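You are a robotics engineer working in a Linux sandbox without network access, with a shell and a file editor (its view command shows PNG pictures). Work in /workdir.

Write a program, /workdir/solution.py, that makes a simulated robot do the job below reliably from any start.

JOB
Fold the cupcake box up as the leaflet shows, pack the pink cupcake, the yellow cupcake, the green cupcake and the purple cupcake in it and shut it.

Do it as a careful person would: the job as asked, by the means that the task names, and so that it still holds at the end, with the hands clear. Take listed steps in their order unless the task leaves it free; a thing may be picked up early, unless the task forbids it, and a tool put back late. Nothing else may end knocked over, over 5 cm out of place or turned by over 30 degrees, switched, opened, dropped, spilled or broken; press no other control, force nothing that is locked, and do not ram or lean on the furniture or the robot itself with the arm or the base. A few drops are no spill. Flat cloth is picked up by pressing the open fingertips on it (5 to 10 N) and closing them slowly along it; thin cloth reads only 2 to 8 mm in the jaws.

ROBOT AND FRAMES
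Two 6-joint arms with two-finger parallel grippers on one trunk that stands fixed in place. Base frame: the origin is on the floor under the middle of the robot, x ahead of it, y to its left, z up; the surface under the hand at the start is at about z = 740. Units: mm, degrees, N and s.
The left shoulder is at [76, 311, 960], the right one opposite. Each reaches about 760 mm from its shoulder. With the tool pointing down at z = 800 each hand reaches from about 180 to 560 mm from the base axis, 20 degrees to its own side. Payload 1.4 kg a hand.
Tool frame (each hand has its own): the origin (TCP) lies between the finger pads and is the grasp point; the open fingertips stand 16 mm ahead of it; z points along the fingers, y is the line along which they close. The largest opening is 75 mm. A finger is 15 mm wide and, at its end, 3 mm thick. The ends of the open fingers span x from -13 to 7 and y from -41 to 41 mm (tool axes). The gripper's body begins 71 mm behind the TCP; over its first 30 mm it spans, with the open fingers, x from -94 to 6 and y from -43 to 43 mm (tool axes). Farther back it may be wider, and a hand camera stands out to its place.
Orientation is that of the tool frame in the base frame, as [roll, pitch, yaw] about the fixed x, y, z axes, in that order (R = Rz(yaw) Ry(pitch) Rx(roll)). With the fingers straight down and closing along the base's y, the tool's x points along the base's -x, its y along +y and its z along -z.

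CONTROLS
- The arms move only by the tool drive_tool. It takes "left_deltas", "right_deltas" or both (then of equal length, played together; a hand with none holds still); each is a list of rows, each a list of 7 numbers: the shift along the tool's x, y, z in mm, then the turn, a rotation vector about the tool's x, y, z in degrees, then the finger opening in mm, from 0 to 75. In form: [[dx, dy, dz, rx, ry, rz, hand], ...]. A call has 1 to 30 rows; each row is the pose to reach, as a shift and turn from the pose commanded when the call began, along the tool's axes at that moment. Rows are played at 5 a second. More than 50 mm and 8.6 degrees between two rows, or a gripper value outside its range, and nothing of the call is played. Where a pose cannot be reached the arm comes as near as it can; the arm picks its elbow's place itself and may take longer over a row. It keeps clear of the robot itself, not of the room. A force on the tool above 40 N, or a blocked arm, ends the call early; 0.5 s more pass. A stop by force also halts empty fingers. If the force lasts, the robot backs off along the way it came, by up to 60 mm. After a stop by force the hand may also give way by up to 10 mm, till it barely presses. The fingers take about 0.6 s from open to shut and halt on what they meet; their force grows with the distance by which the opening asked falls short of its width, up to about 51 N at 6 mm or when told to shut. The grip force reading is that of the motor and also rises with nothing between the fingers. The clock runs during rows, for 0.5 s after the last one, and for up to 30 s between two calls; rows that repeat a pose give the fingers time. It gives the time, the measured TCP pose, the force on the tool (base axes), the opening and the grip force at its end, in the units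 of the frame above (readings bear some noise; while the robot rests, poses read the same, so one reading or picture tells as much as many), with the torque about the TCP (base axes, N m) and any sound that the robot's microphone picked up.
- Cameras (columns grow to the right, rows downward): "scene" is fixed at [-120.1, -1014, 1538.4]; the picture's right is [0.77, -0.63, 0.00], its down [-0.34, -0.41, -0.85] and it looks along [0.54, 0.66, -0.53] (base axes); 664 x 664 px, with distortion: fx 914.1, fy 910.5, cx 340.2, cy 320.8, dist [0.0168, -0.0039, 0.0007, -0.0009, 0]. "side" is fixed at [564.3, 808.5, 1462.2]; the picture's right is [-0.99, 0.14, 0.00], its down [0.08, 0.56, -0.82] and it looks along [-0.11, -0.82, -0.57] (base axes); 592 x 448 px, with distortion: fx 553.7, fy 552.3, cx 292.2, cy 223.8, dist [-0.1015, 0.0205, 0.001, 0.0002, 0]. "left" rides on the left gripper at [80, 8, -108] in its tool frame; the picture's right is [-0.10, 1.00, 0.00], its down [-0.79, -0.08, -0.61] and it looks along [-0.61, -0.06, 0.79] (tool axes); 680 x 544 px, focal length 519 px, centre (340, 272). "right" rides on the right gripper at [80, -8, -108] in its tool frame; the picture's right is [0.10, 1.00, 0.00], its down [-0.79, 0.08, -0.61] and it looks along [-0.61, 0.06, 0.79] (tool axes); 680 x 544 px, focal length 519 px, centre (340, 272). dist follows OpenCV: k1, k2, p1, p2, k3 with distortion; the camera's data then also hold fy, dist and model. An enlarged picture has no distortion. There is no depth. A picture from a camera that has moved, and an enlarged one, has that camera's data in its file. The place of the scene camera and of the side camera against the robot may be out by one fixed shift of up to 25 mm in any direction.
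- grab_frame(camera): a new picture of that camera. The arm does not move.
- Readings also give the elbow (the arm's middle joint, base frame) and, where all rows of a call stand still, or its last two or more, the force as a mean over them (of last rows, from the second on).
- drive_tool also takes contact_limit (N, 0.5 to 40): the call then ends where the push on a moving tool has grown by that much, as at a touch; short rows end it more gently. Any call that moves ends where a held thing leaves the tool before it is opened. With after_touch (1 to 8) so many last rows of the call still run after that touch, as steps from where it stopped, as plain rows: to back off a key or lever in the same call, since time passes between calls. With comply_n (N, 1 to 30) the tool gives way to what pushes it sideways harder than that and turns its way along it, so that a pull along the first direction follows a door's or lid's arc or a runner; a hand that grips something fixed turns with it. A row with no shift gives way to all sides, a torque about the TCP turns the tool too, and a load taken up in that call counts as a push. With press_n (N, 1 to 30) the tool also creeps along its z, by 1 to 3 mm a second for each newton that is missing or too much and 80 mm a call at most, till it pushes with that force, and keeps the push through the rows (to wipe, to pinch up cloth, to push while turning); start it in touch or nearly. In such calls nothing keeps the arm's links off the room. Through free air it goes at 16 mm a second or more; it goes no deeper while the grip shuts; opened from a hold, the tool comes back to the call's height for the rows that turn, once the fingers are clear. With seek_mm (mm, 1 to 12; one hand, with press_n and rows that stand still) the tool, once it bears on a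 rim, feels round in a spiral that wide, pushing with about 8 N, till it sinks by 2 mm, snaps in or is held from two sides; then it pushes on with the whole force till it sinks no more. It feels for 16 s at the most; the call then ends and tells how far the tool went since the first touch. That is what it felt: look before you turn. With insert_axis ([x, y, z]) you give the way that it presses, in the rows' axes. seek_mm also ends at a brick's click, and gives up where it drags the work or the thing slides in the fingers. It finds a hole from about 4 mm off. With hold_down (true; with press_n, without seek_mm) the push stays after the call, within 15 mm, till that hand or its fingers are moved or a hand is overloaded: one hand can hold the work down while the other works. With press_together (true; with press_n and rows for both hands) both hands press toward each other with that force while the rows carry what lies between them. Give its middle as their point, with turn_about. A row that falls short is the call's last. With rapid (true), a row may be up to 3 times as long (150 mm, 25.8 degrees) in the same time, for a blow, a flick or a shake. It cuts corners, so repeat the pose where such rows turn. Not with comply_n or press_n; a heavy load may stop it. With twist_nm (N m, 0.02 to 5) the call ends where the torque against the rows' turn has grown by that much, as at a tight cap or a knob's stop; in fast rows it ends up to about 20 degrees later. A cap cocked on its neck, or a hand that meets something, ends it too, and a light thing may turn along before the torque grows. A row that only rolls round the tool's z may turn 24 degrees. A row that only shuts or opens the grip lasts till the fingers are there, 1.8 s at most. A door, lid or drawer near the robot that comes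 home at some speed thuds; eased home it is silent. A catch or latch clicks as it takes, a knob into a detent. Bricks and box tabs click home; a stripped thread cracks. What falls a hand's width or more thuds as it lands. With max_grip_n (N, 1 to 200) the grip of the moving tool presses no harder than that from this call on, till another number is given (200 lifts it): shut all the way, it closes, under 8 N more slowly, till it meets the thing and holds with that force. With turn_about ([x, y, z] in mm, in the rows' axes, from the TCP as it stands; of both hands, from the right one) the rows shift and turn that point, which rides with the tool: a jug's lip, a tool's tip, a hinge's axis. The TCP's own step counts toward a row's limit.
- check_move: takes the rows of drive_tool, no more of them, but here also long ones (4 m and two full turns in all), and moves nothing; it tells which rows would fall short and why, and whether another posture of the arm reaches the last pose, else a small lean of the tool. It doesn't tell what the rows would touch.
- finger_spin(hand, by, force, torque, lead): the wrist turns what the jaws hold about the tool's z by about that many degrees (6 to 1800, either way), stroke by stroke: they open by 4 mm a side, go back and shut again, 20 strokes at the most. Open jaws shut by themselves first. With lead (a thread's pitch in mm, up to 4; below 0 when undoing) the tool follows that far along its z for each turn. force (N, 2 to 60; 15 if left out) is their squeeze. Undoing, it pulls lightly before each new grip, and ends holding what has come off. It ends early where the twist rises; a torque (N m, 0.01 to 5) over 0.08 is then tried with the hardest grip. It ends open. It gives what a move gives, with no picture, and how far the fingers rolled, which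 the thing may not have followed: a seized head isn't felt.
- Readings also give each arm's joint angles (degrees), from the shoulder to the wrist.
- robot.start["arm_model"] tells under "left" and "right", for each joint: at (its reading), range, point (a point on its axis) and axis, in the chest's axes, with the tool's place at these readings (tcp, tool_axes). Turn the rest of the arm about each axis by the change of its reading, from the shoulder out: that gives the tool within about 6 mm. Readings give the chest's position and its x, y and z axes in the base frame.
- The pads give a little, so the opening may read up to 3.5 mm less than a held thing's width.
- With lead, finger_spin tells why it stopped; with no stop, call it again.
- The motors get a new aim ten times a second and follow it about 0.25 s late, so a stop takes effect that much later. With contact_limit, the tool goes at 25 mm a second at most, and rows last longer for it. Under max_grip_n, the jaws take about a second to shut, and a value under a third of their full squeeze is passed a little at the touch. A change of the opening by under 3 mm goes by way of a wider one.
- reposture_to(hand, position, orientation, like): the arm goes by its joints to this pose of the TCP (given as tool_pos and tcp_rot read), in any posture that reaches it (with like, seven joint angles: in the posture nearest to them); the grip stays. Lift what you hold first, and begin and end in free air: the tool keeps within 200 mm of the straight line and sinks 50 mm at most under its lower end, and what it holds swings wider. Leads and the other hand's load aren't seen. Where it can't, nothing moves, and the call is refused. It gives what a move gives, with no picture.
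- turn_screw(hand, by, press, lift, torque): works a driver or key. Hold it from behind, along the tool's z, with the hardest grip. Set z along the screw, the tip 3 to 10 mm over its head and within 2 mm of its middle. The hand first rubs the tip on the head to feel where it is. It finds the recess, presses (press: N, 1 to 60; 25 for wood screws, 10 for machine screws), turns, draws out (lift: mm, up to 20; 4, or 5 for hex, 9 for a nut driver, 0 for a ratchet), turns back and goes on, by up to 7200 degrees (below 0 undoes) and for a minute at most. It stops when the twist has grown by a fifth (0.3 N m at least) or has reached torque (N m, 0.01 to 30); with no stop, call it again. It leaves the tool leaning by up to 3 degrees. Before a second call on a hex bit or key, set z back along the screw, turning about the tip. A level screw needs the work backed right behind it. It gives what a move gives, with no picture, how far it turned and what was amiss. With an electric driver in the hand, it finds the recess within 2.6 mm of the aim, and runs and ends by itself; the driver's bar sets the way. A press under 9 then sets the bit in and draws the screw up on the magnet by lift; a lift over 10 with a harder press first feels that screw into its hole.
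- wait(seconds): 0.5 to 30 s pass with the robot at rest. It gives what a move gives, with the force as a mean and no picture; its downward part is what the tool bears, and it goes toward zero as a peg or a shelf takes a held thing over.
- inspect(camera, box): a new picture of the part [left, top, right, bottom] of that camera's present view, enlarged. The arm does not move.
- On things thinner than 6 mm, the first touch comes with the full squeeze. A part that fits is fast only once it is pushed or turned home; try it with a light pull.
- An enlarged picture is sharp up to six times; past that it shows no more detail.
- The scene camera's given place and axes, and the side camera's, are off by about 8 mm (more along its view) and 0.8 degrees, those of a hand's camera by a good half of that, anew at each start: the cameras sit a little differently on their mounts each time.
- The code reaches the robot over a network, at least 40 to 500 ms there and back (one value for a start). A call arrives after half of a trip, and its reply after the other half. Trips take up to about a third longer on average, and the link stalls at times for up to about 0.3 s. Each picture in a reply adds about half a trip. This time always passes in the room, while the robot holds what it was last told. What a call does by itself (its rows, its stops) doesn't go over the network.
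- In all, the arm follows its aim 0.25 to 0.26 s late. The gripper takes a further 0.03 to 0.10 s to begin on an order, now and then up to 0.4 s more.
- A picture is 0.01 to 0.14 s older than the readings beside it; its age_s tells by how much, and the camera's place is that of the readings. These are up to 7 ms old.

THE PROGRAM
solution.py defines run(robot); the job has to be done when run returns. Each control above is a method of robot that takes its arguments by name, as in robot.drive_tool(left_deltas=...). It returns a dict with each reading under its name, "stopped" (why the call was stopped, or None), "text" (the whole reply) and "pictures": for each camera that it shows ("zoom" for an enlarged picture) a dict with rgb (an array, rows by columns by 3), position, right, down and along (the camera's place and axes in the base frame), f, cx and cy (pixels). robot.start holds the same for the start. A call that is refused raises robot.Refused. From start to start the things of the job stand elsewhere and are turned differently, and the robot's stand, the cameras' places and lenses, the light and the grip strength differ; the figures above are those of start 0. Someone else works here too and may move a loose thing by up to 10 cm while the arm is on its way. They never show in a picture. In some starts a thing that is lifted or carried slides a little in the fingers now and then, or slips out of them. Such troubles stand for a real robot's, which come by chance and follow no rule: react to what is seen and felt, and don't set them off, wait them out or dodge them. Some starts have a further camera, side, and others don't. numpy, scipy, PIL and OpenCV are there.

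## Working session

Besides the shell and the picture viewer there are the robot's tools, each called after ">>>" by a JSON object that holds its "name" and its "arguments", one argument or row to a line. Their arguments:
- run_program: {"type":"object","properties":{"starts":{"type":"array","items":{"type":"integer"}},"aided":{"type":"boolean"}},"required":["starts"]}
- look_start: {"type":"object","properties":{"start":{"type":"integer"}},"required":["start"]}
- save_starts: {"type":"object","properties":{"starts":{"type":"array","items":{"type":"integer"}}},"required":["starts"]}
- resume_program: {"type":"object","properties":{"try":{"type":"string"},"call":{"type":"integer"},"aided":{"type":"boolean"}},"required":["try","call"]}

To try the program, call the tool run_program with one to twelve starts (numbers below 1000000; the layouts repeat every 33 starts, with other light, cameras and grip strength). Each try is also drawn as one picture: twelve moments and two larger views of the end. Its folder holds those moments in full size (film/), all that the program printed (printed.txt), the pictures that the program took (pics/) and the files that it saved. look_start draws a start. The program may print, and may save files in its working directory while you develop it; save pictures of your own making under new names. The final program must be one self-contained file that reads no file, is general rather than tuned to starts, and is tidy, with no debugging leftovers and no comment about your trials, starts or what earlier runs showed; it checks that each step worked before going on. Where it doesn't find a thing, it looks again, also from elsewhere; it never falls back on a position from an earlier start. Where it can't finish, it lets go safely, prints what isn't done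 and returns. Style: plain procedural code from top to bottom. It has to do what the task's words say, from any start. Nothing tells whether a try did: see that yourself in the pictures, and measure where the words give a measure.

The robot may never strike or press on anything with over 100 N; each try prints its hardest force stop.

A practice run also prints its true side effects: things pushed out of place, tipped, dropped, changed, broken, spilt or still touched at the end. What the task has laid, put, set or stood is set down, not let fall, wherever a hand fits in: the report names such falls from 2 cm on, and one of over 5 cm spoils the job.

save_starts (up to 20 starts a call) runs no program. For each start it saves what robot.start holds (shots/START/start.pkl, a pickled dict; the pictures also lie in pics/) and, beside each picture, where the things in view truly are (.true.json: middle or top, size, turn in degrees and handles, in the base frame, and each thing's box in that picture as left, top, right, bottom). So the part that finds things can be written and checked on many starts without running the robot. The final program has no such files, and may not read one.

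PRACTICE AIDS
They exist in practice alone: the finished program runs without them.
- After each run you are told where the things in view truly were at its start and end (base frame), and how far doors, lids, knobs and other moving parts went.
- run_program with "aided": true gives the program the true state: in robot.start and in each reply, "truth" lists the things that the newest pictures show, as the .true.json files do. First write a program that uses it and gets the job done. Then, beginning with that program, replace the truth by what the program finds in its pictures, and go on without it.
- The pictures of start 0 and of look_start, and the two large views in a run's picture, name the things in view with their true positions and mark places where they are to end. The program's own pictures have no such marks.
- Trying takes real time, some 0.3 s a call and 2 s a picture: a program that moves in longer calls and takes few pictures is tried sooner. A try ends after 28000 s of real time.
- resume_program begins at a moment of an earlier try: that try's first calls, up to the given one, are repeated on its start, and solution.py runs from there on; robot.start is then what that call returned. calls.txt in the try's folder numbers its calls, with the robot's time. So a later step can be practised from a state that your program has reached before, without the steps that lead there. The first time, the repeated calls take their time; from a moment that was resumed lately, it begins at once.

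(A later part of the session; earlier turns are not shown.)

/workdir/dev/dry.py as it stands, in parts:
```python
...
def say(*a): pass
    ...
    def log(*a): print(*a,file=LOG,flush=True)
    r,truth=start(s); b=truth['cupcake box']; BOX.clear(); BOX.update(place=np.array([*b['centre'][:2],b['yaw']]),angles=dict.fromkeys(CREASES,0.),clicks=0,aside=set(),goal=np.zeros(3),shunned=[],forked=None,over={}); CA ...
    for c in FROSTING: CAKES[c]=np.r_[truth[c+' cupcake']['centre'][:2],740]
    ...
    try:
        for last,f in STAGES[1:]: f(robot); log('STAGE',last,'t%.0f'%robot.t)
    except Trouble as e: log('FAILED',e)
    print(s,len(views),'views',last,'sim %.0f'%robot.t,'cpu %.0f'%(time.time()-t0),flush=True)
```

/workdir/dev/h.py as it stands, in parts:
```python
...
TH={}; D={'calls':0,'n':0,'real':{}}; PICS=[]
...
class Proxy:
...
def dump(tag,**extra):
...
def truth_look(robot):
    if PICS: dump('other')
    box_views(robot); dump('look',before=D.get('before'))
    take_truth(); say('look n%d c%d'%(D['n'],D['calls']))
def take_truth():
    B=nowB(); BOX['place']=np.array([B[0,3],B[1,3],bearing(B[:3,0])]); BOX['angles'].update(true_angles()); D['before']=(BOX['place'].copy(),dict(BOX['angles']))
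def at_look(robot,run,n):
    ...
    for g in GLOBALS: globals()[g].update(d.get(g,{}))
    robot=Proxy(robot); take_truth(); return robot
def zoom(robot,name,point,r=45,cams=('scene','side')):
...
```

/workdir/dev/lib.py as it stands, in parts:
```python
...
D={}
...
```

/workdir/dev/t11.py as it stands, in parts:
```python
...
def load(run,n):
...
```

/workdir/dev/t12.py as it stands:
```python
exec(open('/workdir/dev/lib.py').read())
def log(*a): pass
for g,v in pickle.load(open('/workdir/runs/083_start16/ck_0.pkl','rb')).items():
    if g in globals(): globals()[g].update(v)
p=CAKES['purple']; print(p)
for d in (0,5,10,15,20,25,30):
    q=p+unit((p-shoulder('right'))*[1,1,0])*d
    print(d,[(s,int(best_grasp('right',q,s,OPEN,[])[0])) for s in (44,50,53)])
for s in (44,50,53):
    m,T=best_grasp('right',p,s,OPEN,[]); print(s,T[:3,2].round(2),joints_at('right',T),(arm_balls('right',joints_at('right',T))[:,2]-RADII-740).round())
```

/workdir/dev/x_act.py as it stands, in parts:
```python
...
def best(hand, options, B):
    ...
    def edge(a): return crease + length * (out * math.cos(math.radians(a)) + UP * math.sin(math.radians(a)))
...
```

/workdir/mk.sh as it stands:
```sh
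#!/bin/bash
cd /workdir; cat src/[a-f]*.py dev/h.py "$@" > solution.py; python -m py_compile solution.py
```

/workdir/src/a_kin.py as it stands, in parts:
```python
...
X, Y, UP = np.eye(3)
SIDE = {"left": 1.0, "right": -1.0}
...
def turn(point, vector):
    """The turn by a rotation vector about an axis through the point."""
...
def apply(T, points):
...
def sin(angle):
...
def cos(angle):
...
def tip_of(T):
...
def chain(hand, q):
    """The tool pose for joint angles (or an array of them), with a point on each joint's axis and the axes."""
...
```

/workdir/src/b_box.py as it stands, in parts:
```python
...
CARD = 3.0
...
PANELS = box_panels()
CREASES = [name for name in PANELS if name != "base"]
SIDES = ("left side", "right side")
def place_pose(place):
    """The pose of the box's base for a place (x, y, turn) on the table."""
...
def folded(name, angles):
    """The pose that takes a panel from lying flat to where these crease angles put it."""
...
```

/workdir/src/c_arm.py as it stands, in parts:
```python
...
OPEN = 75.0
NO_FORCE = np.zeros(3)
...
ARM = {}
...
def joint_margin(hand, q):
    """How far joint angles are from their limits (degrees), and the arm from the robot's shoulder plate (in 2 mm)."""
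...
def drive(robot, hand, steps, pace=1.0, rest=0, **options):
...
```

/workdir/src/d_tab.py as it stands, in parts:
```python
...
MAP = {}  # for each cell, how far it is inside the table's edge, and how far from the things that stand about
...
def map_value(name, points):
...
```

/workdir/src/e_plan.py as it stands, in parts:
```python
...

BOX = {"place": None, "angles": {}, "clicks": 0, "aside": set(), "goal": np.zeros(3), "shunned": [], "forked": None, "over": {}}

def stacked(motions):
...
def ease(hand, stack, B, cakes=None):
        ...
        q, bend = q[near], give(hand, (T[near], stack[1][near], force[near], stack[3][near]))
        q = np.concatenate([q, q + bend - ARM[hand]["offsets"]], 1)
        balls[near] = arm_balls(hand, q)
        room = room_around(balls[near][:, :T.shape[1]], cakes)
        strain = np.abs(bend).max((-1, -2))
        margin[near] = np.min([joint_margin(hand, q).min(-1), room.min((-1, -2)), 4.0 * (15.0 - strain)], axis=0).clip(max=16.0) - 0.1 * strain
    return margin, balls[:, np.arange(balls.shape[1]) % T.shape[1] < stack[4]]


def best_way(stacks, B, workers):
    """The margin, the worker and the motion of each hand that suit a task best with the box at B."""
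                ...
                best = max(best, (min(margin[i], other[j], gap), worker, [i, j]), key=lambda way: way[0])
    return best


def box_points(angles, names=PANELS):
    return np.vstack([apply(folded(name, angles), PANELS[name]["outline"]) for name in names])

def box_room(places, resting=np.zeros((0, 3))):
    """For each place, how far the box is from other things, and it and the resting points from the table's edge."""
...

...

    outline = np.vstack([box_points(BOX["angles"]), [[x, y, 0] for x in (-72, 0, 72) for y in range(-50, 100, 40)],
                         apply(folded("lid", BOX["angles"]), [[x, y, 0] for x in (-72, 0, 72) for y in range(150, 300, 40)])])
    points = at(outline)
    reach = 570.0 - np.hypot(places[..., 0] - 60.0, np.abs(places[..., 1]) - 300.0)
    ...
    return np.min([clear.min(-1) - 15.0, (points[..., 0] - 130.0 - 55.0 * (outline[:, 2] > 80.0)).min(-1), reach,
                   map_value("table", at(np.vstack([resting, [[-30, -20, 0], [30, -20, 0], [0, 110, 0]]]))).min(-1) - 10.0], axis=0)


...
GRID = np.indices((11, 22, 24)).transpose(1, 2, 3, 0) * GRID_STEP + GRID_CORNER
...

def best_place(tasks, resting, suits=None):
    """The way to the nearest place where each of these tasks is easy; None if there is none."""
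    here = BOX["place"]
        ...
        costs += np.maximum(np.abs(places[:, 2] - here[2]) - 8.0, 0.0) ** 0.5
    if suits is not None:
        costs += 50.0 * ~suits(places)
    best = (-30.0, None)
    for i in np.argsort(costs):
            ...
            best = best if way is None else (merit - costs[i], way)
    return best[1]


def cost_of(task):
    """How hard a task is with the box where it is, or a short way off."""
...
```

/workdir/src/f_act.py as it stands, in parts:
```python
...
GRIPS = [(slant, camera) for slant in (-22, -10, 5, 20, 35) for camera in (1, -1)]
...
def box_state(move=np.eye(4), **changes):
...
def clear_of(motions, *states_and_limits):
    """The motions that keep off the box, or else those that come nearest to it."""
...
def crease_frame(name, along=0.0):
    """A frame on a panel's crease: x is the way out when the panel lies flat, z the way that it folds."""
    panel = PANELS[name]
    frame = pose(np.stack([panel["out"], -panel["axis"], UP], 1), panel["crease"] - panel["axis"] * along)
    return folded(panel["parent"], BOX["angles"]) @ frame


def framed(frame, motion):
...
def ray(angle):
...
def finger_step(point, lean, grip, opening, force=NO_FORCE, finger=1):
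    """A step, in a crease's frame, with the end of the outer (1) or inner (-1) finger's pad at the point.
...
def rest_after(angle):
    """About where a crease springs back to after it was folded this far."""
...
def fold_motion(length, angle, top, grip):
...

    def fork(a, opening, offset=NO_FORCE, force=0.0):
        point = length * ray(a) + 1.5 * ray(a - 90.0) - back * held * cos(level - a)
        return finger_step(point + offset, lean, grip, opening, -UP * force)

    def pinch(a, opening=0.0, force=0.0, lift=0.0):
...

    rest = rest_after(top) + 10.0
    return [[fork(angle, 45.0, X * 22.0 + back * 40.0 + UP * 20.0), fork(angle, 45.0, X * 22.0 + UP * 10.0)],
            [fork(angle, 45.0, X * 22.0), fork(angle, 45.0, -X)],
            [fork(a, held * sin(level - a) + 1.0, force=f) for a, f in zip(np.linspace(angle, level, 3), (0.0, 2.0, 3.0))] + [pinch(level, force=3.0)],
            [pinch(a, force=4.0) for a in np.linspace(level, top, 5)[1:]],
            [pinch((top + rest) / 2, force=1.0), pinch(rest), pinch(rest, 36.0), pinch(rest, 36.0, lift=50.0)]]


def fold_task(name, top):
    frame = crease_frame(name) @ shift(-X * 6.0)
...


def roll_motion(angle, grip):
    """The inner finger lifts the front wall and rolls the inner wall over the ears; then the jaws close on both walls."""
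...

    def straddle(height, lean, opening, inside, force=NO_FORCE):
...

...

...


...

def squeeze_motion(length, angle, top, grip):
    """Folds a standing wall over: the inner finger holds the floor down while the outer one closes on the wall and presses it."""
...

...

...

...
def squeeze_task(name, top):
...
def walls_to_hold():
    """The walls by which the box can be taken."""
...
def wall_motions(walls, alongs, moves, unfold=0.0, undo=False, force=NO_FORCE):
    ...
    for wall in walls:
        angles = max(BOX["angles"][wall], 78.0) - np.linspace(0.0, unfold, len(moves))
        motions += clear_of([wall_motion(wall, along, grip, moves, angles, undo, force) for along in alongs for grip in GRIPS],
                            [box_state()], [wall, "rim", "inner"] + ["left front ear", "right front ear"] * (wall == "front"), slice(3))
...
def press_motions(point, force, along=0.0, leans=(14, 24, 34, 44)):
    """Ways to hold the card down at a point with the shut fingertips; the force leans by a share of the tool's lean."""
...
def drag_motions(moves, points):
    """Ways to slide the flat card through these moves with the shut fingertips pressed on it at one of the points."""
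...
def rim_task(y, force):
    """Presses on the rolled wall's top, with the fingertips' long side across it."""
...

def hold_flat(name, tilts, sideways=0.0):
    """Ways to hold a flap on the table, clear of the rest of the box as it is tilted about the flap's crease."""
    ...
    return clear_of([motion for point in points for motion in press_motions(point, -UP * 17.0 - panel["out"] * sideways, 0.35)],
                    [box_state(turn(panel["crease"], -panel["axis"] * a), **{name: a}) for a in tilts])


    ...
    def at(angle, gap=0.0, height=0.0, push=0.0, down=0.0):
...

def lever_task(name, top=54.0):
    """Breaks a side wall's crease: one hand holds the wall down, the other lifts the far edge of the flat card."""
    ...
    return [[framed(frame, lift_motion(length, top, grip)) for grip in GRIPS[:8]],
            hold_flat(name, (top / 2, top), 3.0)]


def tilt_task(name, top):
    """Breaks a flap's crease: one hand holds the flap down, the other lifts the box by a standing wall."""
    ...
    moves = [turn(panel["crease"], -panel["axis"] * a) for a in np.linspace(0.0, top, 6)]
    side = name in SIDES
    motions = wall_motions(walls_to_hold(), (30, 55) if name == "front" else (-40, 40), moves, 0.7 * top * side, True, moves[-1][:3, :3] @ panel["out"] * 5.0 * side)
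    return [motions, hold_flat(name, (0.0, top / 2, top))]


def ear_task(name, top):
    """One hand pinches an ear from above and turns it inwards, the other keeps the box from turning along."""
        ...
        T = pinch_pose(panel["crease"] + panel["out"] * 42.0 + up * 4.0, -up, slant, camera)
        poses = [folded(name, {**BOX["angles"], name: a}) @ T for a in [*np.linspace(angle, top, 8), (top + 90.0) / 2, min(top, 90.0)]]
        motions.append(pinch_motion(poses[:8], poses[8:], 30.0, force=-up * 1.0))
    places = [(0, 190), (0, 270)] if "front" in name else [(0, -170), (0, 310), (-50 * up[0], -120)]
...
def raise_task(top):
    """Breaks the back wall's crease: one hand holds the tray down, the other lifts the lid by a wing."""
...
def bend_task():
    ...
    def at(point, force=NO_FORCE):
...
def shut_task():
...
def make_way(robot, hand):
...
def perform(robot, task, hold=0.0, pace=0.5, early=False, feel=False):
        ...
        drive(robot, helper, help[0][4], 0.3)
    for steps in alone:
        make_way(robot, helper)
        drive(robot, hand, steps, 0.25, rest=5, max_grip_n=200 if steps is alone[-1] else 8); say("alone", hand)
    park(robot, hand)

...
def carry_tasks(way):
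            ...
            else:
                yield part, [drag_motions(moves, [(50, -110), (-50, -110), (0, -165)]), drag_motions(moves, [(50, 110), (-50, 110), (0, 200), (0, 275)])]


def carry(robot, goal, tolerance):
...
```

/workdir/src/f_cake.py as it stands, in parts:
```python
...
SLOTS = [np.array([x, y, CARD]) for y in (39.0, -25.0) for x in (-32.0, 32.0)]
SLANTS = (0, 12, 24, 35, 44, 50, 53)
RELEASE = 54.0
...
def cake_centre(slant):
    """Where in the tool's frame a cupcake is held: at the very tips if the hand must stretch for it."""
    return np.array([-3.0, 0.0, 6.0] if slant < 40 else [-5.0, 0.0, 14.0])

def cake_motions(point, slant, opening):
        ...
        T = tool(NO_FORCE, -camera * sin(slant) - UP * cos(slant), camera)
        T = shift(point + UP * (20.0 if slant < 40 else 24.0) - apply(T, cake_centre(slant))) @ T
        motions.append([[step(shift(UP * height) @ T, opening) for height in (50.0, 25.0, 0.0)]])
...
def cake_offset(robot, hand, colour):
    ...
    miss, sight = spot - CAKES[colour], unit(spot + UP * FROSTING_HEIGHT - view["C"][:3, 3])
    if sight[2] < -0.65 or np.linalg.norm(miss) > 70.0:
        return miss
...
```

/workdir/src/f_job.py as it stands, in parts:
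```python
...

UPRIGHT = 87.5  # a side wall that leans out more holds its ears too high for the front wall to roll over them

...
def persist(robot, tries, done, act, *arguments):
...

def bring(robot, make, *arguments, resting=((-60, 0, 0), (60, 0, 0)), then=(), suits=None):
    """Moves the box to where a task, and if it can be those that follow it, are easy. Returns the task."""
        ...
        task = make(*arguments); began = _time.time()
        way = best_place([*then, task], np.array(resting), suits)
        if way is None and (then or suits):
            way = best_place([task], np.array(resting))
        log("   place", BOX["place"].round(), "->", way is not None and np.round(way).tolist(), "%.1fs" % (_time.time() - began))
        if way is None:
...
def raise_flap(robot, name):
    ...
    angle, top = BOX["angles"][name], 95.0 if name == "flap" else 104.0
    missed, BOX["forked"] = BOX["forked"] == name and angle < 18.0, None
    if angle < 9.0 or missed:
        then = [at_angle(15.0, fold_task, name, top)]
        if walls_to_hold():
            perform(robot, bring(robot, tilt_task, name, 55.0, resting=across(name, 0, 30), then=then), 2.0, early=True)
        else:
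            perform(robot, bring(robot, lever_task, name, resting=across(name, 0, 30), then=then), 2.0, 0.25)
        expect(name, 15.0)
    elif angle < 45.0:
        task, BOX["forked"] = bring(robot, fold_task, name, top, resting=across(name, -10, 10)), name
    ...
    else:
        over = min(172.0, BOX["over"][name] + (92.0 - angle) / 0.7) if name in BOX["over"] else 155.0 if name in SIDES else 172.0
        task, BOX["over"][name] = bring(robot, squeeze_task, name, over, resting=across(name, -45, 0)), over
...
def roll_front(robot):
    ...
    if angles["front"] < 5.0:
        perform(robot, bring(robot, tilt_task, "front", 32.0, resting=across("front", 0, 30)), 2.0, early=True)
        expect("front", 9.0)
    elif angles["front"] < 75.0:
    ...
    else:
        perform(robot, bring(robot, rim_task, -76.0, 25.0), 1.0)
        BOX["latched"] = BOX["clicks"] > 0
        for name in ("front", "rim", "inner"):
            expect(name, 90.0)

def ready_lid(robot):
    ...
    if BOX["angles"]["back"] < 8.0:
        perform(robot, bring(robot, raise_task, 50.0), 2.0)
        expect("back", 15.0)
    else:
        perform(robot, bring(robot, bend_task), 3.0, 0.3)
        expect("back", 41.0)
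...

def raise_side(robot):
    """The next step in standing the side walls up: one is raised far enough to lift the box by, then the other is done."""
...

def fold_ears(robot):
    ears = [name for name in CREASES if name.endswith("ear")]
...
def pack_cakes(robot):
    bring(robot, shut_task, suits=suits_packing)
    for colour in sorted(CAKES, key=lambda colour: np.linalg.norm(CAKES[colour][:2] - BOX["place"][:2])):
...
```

```bash
cd /workdir
python - <<'EOF'
def sub(path, old, new, count=1):
    s=open(path).read(); assert old in s, (path, old); open(path,'w').write(s.replace(old,new,count))
def between(path, a, b, new):
    s=open(path).read(); i=s.index(a); j=s.index(b,i); open(path,'w').write(s[:i]+new+s[j:])
A='src/f_act.py'; P='src/e_plan.py'; J='src/f_job.py'; F='src/f_cake.py'
# ease
sub(P,'''        q = np.concatenate([q, q + bend - ARM[hand]["offsets"]], 1)
''','''        lead = np.linalg.norm((chain(hand, q + bend)[0] - chain(hand, q)[0])[..., :3, 3], axis=-1).max(-1)
        support = np.where(force[near][..., 2] < -6.5, map_value("table", tip_of(T[near])), 99.0).min(-1)
        q = np.concatenate([q, q + bend - ARM[hand]["offsets"]], 1)
''')
sub(P,'''        margin[near] = np.min([joint_margin(hand, q).min(-1), room.min((-1, -2)), 4.0 * (15.0 - strain)], axis=0).clip(max=16.0) - 0.1 * strain
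''','''        margins = [joint_margin(hand, q).min(-1), room.min((-1, -2)), 4.0 * (15.0 - strain), (116.0 - lead) / 2, support - 12.0]
        margin[near] = np.min(margins, axis=0).clip(max=16.0) - 0.1 * strain
''')
between(P,'def box_room(','    outline = np.vstack(','''def laid(points, places):
    """Where points of the box lie on the table, for each of these places."""
    spots = (points[:, 0] + 1j * points[:, 1]) * np.exp(1j * np.radians(places[..., 2:])) + places[..., :1] + 1j * places[..., 1:2]
    return np.stack([spots.real, spots.imag], -1)


def off_the_robot(*states):
    """A test of places: whether the box, in each of these states, keeps off the robot's shoulder plate."""
    points = np.vstack([apply(move, box_points(angles)) for move, angles in states])
    return lambda places: laid(points[points[:, 2] > 75.0], places)[..., 0].min(-1, initial=999.0) > 192.0


def box_room(places, resting=np.zeros((0, 3))):
    """For each place, how far the box is from other things, and it and the resting points from the table's edge."""
''')
sub(P,'points = at(outline)','points = laid(outline, places)')
sub(P,'''map_value("table", at(np.vstack([resting, [[-30, -20, 0], [30, -20, 0], [0, 110, 0]]]))).min(-1)''','''map_value("table", laid(np.vstack([resting, [[-30, -20, 0], [30, -20, 0], [0, 110, 0]]]), places)).min(-1)''')
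sub(P,'''"""The way to the nearest place where each of these tasks is easy; None if there is none."""''','''"""The merit of the best place, a near one where each of these tasks is easy, and the way there; None if there is none."""''')
sub(P,'''    return best[1]


def cost_of''','''    return best


def cost_of''')
sub(P,'''    if suits is not None:
        costs += 50.0 * ~suits(places)
''','''    for test in suits:
        costs += 50.0 * ~test(places)
''')
sub(P,'def best_place(tasks, resting, suits=None):','def best_place(tasks, resting, suits=()):')
sub(P,'"forked": None, "over": {}}','"forked": None, "over": {}, "upright": set()}')
# fork
between(A,'    rest = rest_after(top) + 10.0\n','def fold_task','''    rest = rest_after(top) + 10.0
    return [[fork(angle, 30.0, X * 22.0 + back * 50.0 + UP * 5.0), fork(angle, 30.0, X * 22.0 + back * 12.0)],
            [fork(angle, 30.0, X * 22.0), fork(angle, 30.0, -X)],
            [fork(angle, opening) for opening in (24.0, 18.0, 13.0, 9.0, 5.0, 0.0)],
            [pinch(a, force=4.0) for a in np.linspace(level, top, 5)],
            [pinch((top + rest) / 2, force=1.0), pinch(rest), pinch(rest, 36.0), pinch(rest, 36.0, lift=50.0)]]


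''')
sub(A,'''    def fork(a, opening, offset=NO_FORCE, force=0.0):
        point = length * ray(a) + 1.5 * ray(a - 90.0) - back * held * cos(level - a)
        return finger_step(point + offset, lean, grip, opening, -UP * force)
''','''    def fork(opening, offset=NO_FORCE):
        point = length * ray(angle) + 1.5 * ray(angle - 90.0) - back * held * cos(level - angle)
        return finger_step(point + offset, lean, grip, opening)
''')
s=open(A).read(); open(A,'w').write(s.replace('fork(angle, ','fork('))
# roll
between(A,'def roll_motion(','def squeeze_motion','''def straddle(grip, height, lean, opening, inside, force=NO_FORCE):
    """A step with the jaws astride the front wall, the inner finger this far inside it."""
    return finger_step(np.array([-inside - 3.0, 0.0, height]) + 3.0 * ray(-lean), lean, grip, opening, force, -1)


def seat_phases(grip):
    """The jaws close on both front walls; then they hold lightly and slide down, which puts the tabs into their slots."""
    return [[straddle(grip, 17.0, 0.0, 25.0, 23.5, -UP * 3.0), straddle(grip, 19.0, 0.0, 0.0, 3.3, -UP * 2.0)],
            [straddle(grip, 12.0, 0.0, 0.0, 3.3, -UP * 12.0), straddle(grip, 12.0, 0.0, 0.0, 3.3)],
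            [straddle(grip, 12.0, 0.0, 25.0, 15.8), straddle(grip, 15.0, 0.0, OPEN, 60.0), straddle(grip, 90.0, 0.0, OPEN, 60.0)]]


def roll_motion(angle, bend, grip):
    """Stands the front wall up and rolls the inner wall over the ears.

    While the two are in line, the inner finger does it; if the inner wall is bent over, the outer one stands the wall up."""
    def push(point, lean, opening, force=NO_FORCE):
        return finger_step(point + 3.0 * ray(-lean), lean, grip, opening, force, -1)

    def under(a, offset=NO_FORCE, force=0.0):
        return push(112.0 * ray(a) + 3.5 * ray(a - 90.0) - held * ray(40.0) + offset, 50.0, 0.0, force * ray(a + 90.0))

    def behind(a, offset=NO_FORCE, force=0.0):
        return finger_step(28.0 * ray(a) + 1.5 * ray(a - 90.0) + offset, 46.0, grip, OPEN, force * ray(a + 90.0))

    held = min(22.0, (112.0 * sin(angle) - 8.0) / sin(40.0))
    roll = [push(np.array([-3.0, 0.0, 55.0]) + 38.0 * ray(a), 42.0, opening, 3.5 * ray(a + 90.0) - X)
            for a, opening in ((120.0, 50.0), (150.0, 55.0), (178.0, 60.0))]
    if bend < 45.0 or angle < 35.0:
        start = [[under(angle, X * 25.0 + ray(40.0) * 40.0 + UP * 20.0)], [under(angle, X * 25.0), under(angle, -X * 2.0)]]
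        work = [under(a, force=2.5) for a in np.linspace(angle, max(angle, 40.0), 3)[1:]]
        work += [push(92.0 * ray(a) + 1.5 * ray(a - 90.0), lean, opening, 2.5 * ray(a + 90.0))
                 for a, lean, opening in ((56.0, 46.0, 0.0), (73.0, 42.0, 0.0), (90.0, 42.0, 45.0))] + roll
    else:
        start = [[behind(angle, X * 22.0 + ray(44.0) * 75.0)], [behind(angle, X * 15.0), behind(angle)]]
        work = [behind((angle + 90.0) / 2, force=3.0), behind(90.0, force=6.0), roll[-1]]
    down = [straddle(grip, *state, -UP * 6.0 - X) for state in ((48.0, 25.0, 46.0, 38.0), (35.0, 12.0, 42.0, 38.0), (16.0, 0.0, 42.0, 39.0))]
    return [*start, [], work, [], down, *seat_phases(grip)]


def roll_task():
    angles = BOX["angles"]
    motions = [framed(crease_frame("front"), roll_motion(angles["front"], angles["rim"] + angles["inner"], grip)) for grip in GRIPS[2:8]]
    return [motions, clear_of([motion for x in (-30, 0, 30) for y in (18, 28, 38) for motion in press_motions([x, y, CARD], -UP * 18.0, 0.35)], [box_state()])]


def seat_task():
    return [[framed(crease_frame("front"), [[straddle(grip, 90.0, 0.0, 60.0, 45.0)], [straddle(grip, 40.0, 0.0, 60.0, 45.0)], [], [], [],
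                                            [straddle(grip, 18.0, 0.0, 50.0, 40.0)], *seat_phases(grip)]) for grip in GRIPS[2:8]]]


''')
sub(A,'''    for steps in alone:
        make_way(robot, helper)
        drive(robot, hand, steps, 0.25, rest=5, max_grip_n=200 if steps is alone[-1] else 8); say("alone", hand)
''','''    for steps, squeeze in zip(alone, (200, 200, 8, 200)):
        make_way(robot, helper)
        drive(robot, hand, steps, 0.25, rest=4, max_grip_n=squeeze); say("alone", hand)
''')
sub(A,'''        angles = max(BOX["angles"][wall], 78.0) - np.linspace(0.0, unfold, len(moves))
''','''        angles = (90.0 if wall == "front" else 93.0 if BOX["angles"][wall] > 75.0 else 80.0) - np.linspace(0.0, unfold, len(moves))
''')
sub(A,'''    side = name in SIDES
    motions = wall_motions(walls_to_hold(), (30, 55) if name == "front" else (-40, 40), moves, 0.7 * top * side, True, moves[-1][:3, :3] @ panel["out"] * 5.0 * side)
''','''    side = name in SIDES
    force = moves[-1][:3, :3] @ (panel["out"] * 5.0 + UP * 2.0) * side
    motions = wall_motions(walls_to_hold(), (30, 55) if name == "front" else (-40, 40), moves, 0.7 * top * side, True, force)
''')
sub(A,'''        poses = [folded(name, {**BOX["angles"], name: a}) @ T for a in''','''        poses = [folded(name, {panel["parent"]: 94.0, name: a}) @ T for a in''')
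sub(A,'force=-up * 1.0))','force=-up * 1.5))')
sub(A,'''(0, 200), (0, 275)])]
''','''(0, 200), (0, 275)])]
                yield part, [drag_motions(moves, [(105 * side, y) for y in (-110, 0, 110)]) for side in (-1, 1)]
''')
sub(A,'''def tilt_task(name, top):''','''def tipped(name, top):
    """The states of the box while it is tilted about a flap's crease."""
    panel = PANELS[name]
    return [box_state(turn(panel["crease"], -panel["axis"] * a), **{name: a}) for a in np.linspace(0.0, top, 6)]


def tilt_task(name, top):''')
sub(A,'''    panel = PANELS[name]
    moves = [turn(panel["crease"], -panel["axis"] * a) for a in np.linspace(0.0, top, 6)]
    side = name in SIDES
    force = moves[-1][:3, :3] @ (panel["out"]''','''    moves, side = [move for move, _ in tipped(name, top)], name in SIDES
    force = moves[-1][:3, :3] @ (PANELS[name]["out"]''')
sub(A,'hold_flat(name, (0.0, top / 2, top))','hold_flat(name, top)')
sub(A,'hold_flat(name, (top / 2, top), 3.0)','hold_flat(name, top, 3.0)')
sub(A,'def hold_flat(name, tilts, sideways=0.0):','def hold_flat(name, top, sideways=0.0):')
sub(A,''',
                    [box_state(turn(panel["crease"], -panel["axis"] * a), **{name: a}) for a in tilts])''',''',
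                    tipped(name, top)[1::2])''')
sub(A,'def lever_task(name, top=54.0):','def lever_task(name, top):')
# job
sub(J,'then=(), suits=None):','then=(), states=(), suits=()):')
sub(J,'''        way = best_place([*then, task], np.array(resting), suits)
        if way is None and (then or suits):
            way = best_place([task], np.array(resting))
''','''        needs = [off_the_robot(box_state(), *states)]
        way = best_place([*then, task], np.array(resting), [*needs, *suits])[1]
        if way is None and (then or suits):
            way = best_place([task], np.array(resting), needs)[1]
''')
sub(J,'''        then = [at_angle(15.0, fold_task, name, top)]
        if walls_to_hold():
            perform(robot, bring(robot, tilt_task, name, 55.0, resting=across(name, 0, 30), then=then), 2.0, early=True)
        else:
            perform(robot, bring(robot, lever_task, name, resting=across(name, 0, 30), then=then), 2.0, 0.25)
        expect(name, 15.0)
''','''        by_wall = bool(walls_to_hold())
        task = bring(robot, tilt_task if by_wall else lever_task, name, TILT, resting=across(name, 0, 30),
                     then=[at_angle(18.0, fold_task, name, top)], states=tipped(name, TILT))
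        perform(robot, task, 2.0, 0.5 if by_wall else 0.25, early=by_wall)
        expect(name, 18.0)
''')
sub(J,'angle < 18.0, None','angle < 16.0, None')
sub(J,'tilt_task, "front", 32.0, resting=across("front", 0, 30))','tilt_task, "front", 32.0, resting=across("front", 0, 30), states=tipped("front", 32.0))')
sub(J,'expect("front", 9.0)','expect("front", 14.0)')
sub(J,'''    else:
        perform(robot, bring(robot, rim_task, -76.0, 25.0), 1.0)
        BOX["latched"] = BOX["clicks"] > 0
''','''    elif BOX.pop("unseated", False):
        perform(robot, bring(robot, seat_task))
    else:
        perform(robot, bring(robot, rim_task, -76.0, 25.0), 1.0)
        BOX["latched"], BOX["unseated"] = BOX["clicks"] > 0, True
''')
sub(J,'bring(robot, raise_task, 50.0)','bring(robot, raise_task, 50.0, states=[box_state(back=25.0), box_state(back=50.0)])')
sub(J,'bring(robot, bend_task)','bring(robot, bend_task, states=[box_state(back=angle) for angle in (25.0, 40.0, 55.0)])')
sub(J,'suits=suits_packing','suits=[suits_packing]')
between(J,'def raise_side(','def fold_ears','''def leaning_sides():
    """The side walls that are not yet upright; one that has been may sag a little."""
    BOX["upright"] |= {name for name in SIDES if BOX["angles"][name] >= UPRIGHT}
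    return [name for name in SIDES if name not in BOX["upright"] or BOX["angles"][name] < UPRIGHT - 4.0]


def raise_side(robot):
    """The next step in standing the side walls up: one is raised far enough to lift the box by, then the other is done."""
    low, high = sorted(SIDES, key=BOX["angles"].get)
    if BOX["angles"][high] < 9.0:
        name = max(SIDES, key=lambda name: best_place([lever_task(name, TILT)], np.array(across(name, 0, 30)), [off_the_robot(*tipped(name, TILT))])[0])
    elif BOX["angles"][low] < 45.0:
        name = high if BOX["angles"][high] < 45.0 else low
    else:
        name = min(leaning_sides(), key=lambda name: cost_of(squeeze_task(name, 155.0)))
    raise_flap(robot, name)


def fold_sides(robot):
    persist(robot, 22, lambda: not leaning_sides(), raise_side)


''')
sub(J,'UPRIGHT = 87.5 ','TILT = 55.0\nUPRIGHT = 87.0 ')
sub(J,'BOX["over"][name] + (92.0 - angle) / 0.7) if name in BOX["over"] else 155.0 if name in SIDES else 172.0','BOX["over"][name] + (92.0 - angle) / 0.5) if name in BOX["over"] else 155.0 if name in SIDES else 172.0')
# cakes
sub(F,'SLANTS = (0, 12, 24, 35, 44, 50, 53)','SLANTS = (0, 12, 24, 35, 44, 50, 53, 55)')
sub(F,'''"""Where in the tool's frame a cupcake is held: at the very tips if the hand must stretch for it."""
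    return np.array([-3.0, 0.0, 6.0] if slant < 40 else [-5.0, 0.0, 14.0])''','''"""Where in the tool's frame a cupcake is held: nearer the tips if the hand must stretch for it."""
    return np.array([-3.0, 0.0, 6.0] if slant < 40 else [-6.0, 0.0, 8.0])''')
sub(F,'(20.0 if slant < 40 else 24.0)','(20.0 if slant < 40 else 25.0)')
sub(F,'if sight[2] < -0.65 or np.linalg.norm(miss) > 70.0:','if sight[2] < -0.65:')
H='dev/h.py'
sub(H,'''    box_views(robot); dump('look',before=D.get('before'))
''','''    box_views(robot); dump('look',before=D.get('before'))
    if TH['cupcake box']['centre'][2]<700 or D['t']-D.get('t0',0)>D.get('limit',1300): raise RuntimeError('cut off')
''')
sub(H,'''            f(robot)
''','''            D['t0']=D.get('t',0); f(robot)
''')
sub(H,"    robot=Proxy(robot); take_truth(); return robot","    BOX.setdefault('upright',set()); D['t0']=D['t']; robot=Proxy(robot); take_truth(); return robot")
EOF
sed -i 's/over={})/over={},upright=set())/' dev/dry.py; ./mk.sh dev/e19.py; sed -i 's/for s in (44,50,53)\]/for s in (44,50,53,55)]/' dev/t12.py; python dev/t12.py | head -6; cat > dev/t13.py <<'EOF'
exec(open('/workdir/dev/lib.py').read())
def log(*a): print(*a)
r,truth=start(0)
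def feas(tag,t,rest=np.array([[-60,0,0],[60,0,0]]),states=()):
    st=[stacked(m) for m in t]; out=[]
    for s in (0,4):
        MAP.update(pickle.load(open('/workdir/runs/083_start%d/ck_0.pkl'%s,'rb'))['MAP'])
        pl=GRID[box_room(GRID,np.array(rest))>0]; pl=pl[off_the_robot(box_state(),*states)(pl)]; n=len(pl); pl=pl[np.random.default_rng(0).permutation(len(pl))[:150]]
        m=np.array([best_way(st,place_pose(p),SIDE)[0] for p in pl]); out.append(int((m>4).mean()*n))
    print(tag,[len(x) for x in t],out,flush=True)
A=BOX['angles']=dict.fromkeys(CREASES,0.); n='left side'
feas('lever',lever_task(n,55.),across(n,0,30),tipped(n,55.))
A[n]=18.; feas('fold',fold_task(n,104.),across(n,-10,10))
A[n]=57.; m='right side'; feas('tilt',tilt_task(m,55.),across(m,0,30),tipped(m,55.))
A[m]=57.; feas('sq1',squeeze_task(m,155.),across(m,-45,0))
A[m]=A[n]=84.; feas('sq2',squeeze_task(m,172.),across(m,-45,0))
A[m]=A[n]=90.; feas('earf',ear_task('left front ear',155.)); feas('earb',ear_task('left back ear',155.))
A.update({k:92. for k in CREASES if k.endswith('ear')}); feas('tiltF',tilt_task('front',32.),across('front',0,30),tipped('front',32.))
A['front']=14.; feas('roll',roll_task()); A.update(front=52.,rim=55.,inner=34.); feas('reroll',roll_task())
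A.update(front=90.,rim=80.,inner=100.); feas('seat',seat_task()); feas('rim',rim_task(-76.,25.))
n='left wing'; feas('wing',tilt_task(n,55.),across(n,0,30),tipped(n,55.)); A[n]=57.; feas('wsq',squeeze_task(n,172.),across(n,-45,0))
A[n]=A['right wing']=98.; n='flap'; feas('flap',tilt_task(n,55.),across(n,0,30),tipped(n,55.))
A[n]=44.; feas('raise',raise_task(50.),states=[box_state(back=25.),box_state(back=50.)]); A['back']=15.; feas('bend',bend_task(),states=[box_state(back=a) for a in (25.,40.,55.)]); A.update(back=41.,lid=10.); feas('shut',shut_task())
EOF
time python dev/t13.py
```

```text
[693.3  -6.  740. ]
0 [(44, -6), (50, -1), (53, -6), (55, -6)]
5 [(44, -6), (50, -6), (53, -6), (55, -6)]
10 [(44, -6), (50, -6), (53, -6), (55, -6)]
15 [(44, -6), (50, -6), (53, -6), (55, -6)]
20 [(44, -6), (50, -6), (53, -6), (55, -6)]
lever [8, 56] [161, 78]
fold [8] [423, 585]
tilt [18, 54] [200, 78]
sq1 [8] [524, 397]
sq2 [2] [79, 21]
earf [8, 220] [330, 157]
earb [8, 266] [569, 168]
tiltF [24, 12] [134, 56]
roll [6, 320] [183, 31]
reroll [6, 232] [319, 42]
seat [6] [1518, 852]
rim [18] [1050, 578]
wing [36, 49] [303, 97]
wsq [7] [310, 37]
flap [36, 34] [140, 56]
raise [10, 78] [170, 75]
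bend [8, 14] [329, 144]
shut [8, 8] [219, 84]
real	0m49.760s
user	0m49.043s
sys	0m0.814s
```

```bash
cd /workdir && ls && wc -l src/*.py dev/h.py && cat mk.sh && cat dev/e19.py && ls runs | tail -5
```

```text
__pycache__
dev
dry.sh
geo.py
mk.sh
mont.py
pics
runs
shots
sl.sh
solution.py
src
ss.sh
start0
summ.py
topv.py
   141 src/a_kin.py
    52 src/b_box.py
   208 src/c_arm.py
   256 src/d_see.py
    89 src/d_tab.py
   168 src/e_plan.py
   506 src/f_act.py
   154 src/f_cake.py
   306 src/f_job.py
    19 src/f_k_look.py
    88 dev/h.py
  1987 total
#!/bin/bash
cd /workdir; cat src/[a-f]*.py dev/h.py "$@" > solution.py; python -m py_compile solution.py
look=truth_look
def run(robot): go(robot,0,7)
083_start1
083_start11
083_start16
083_start4
083_start5
```

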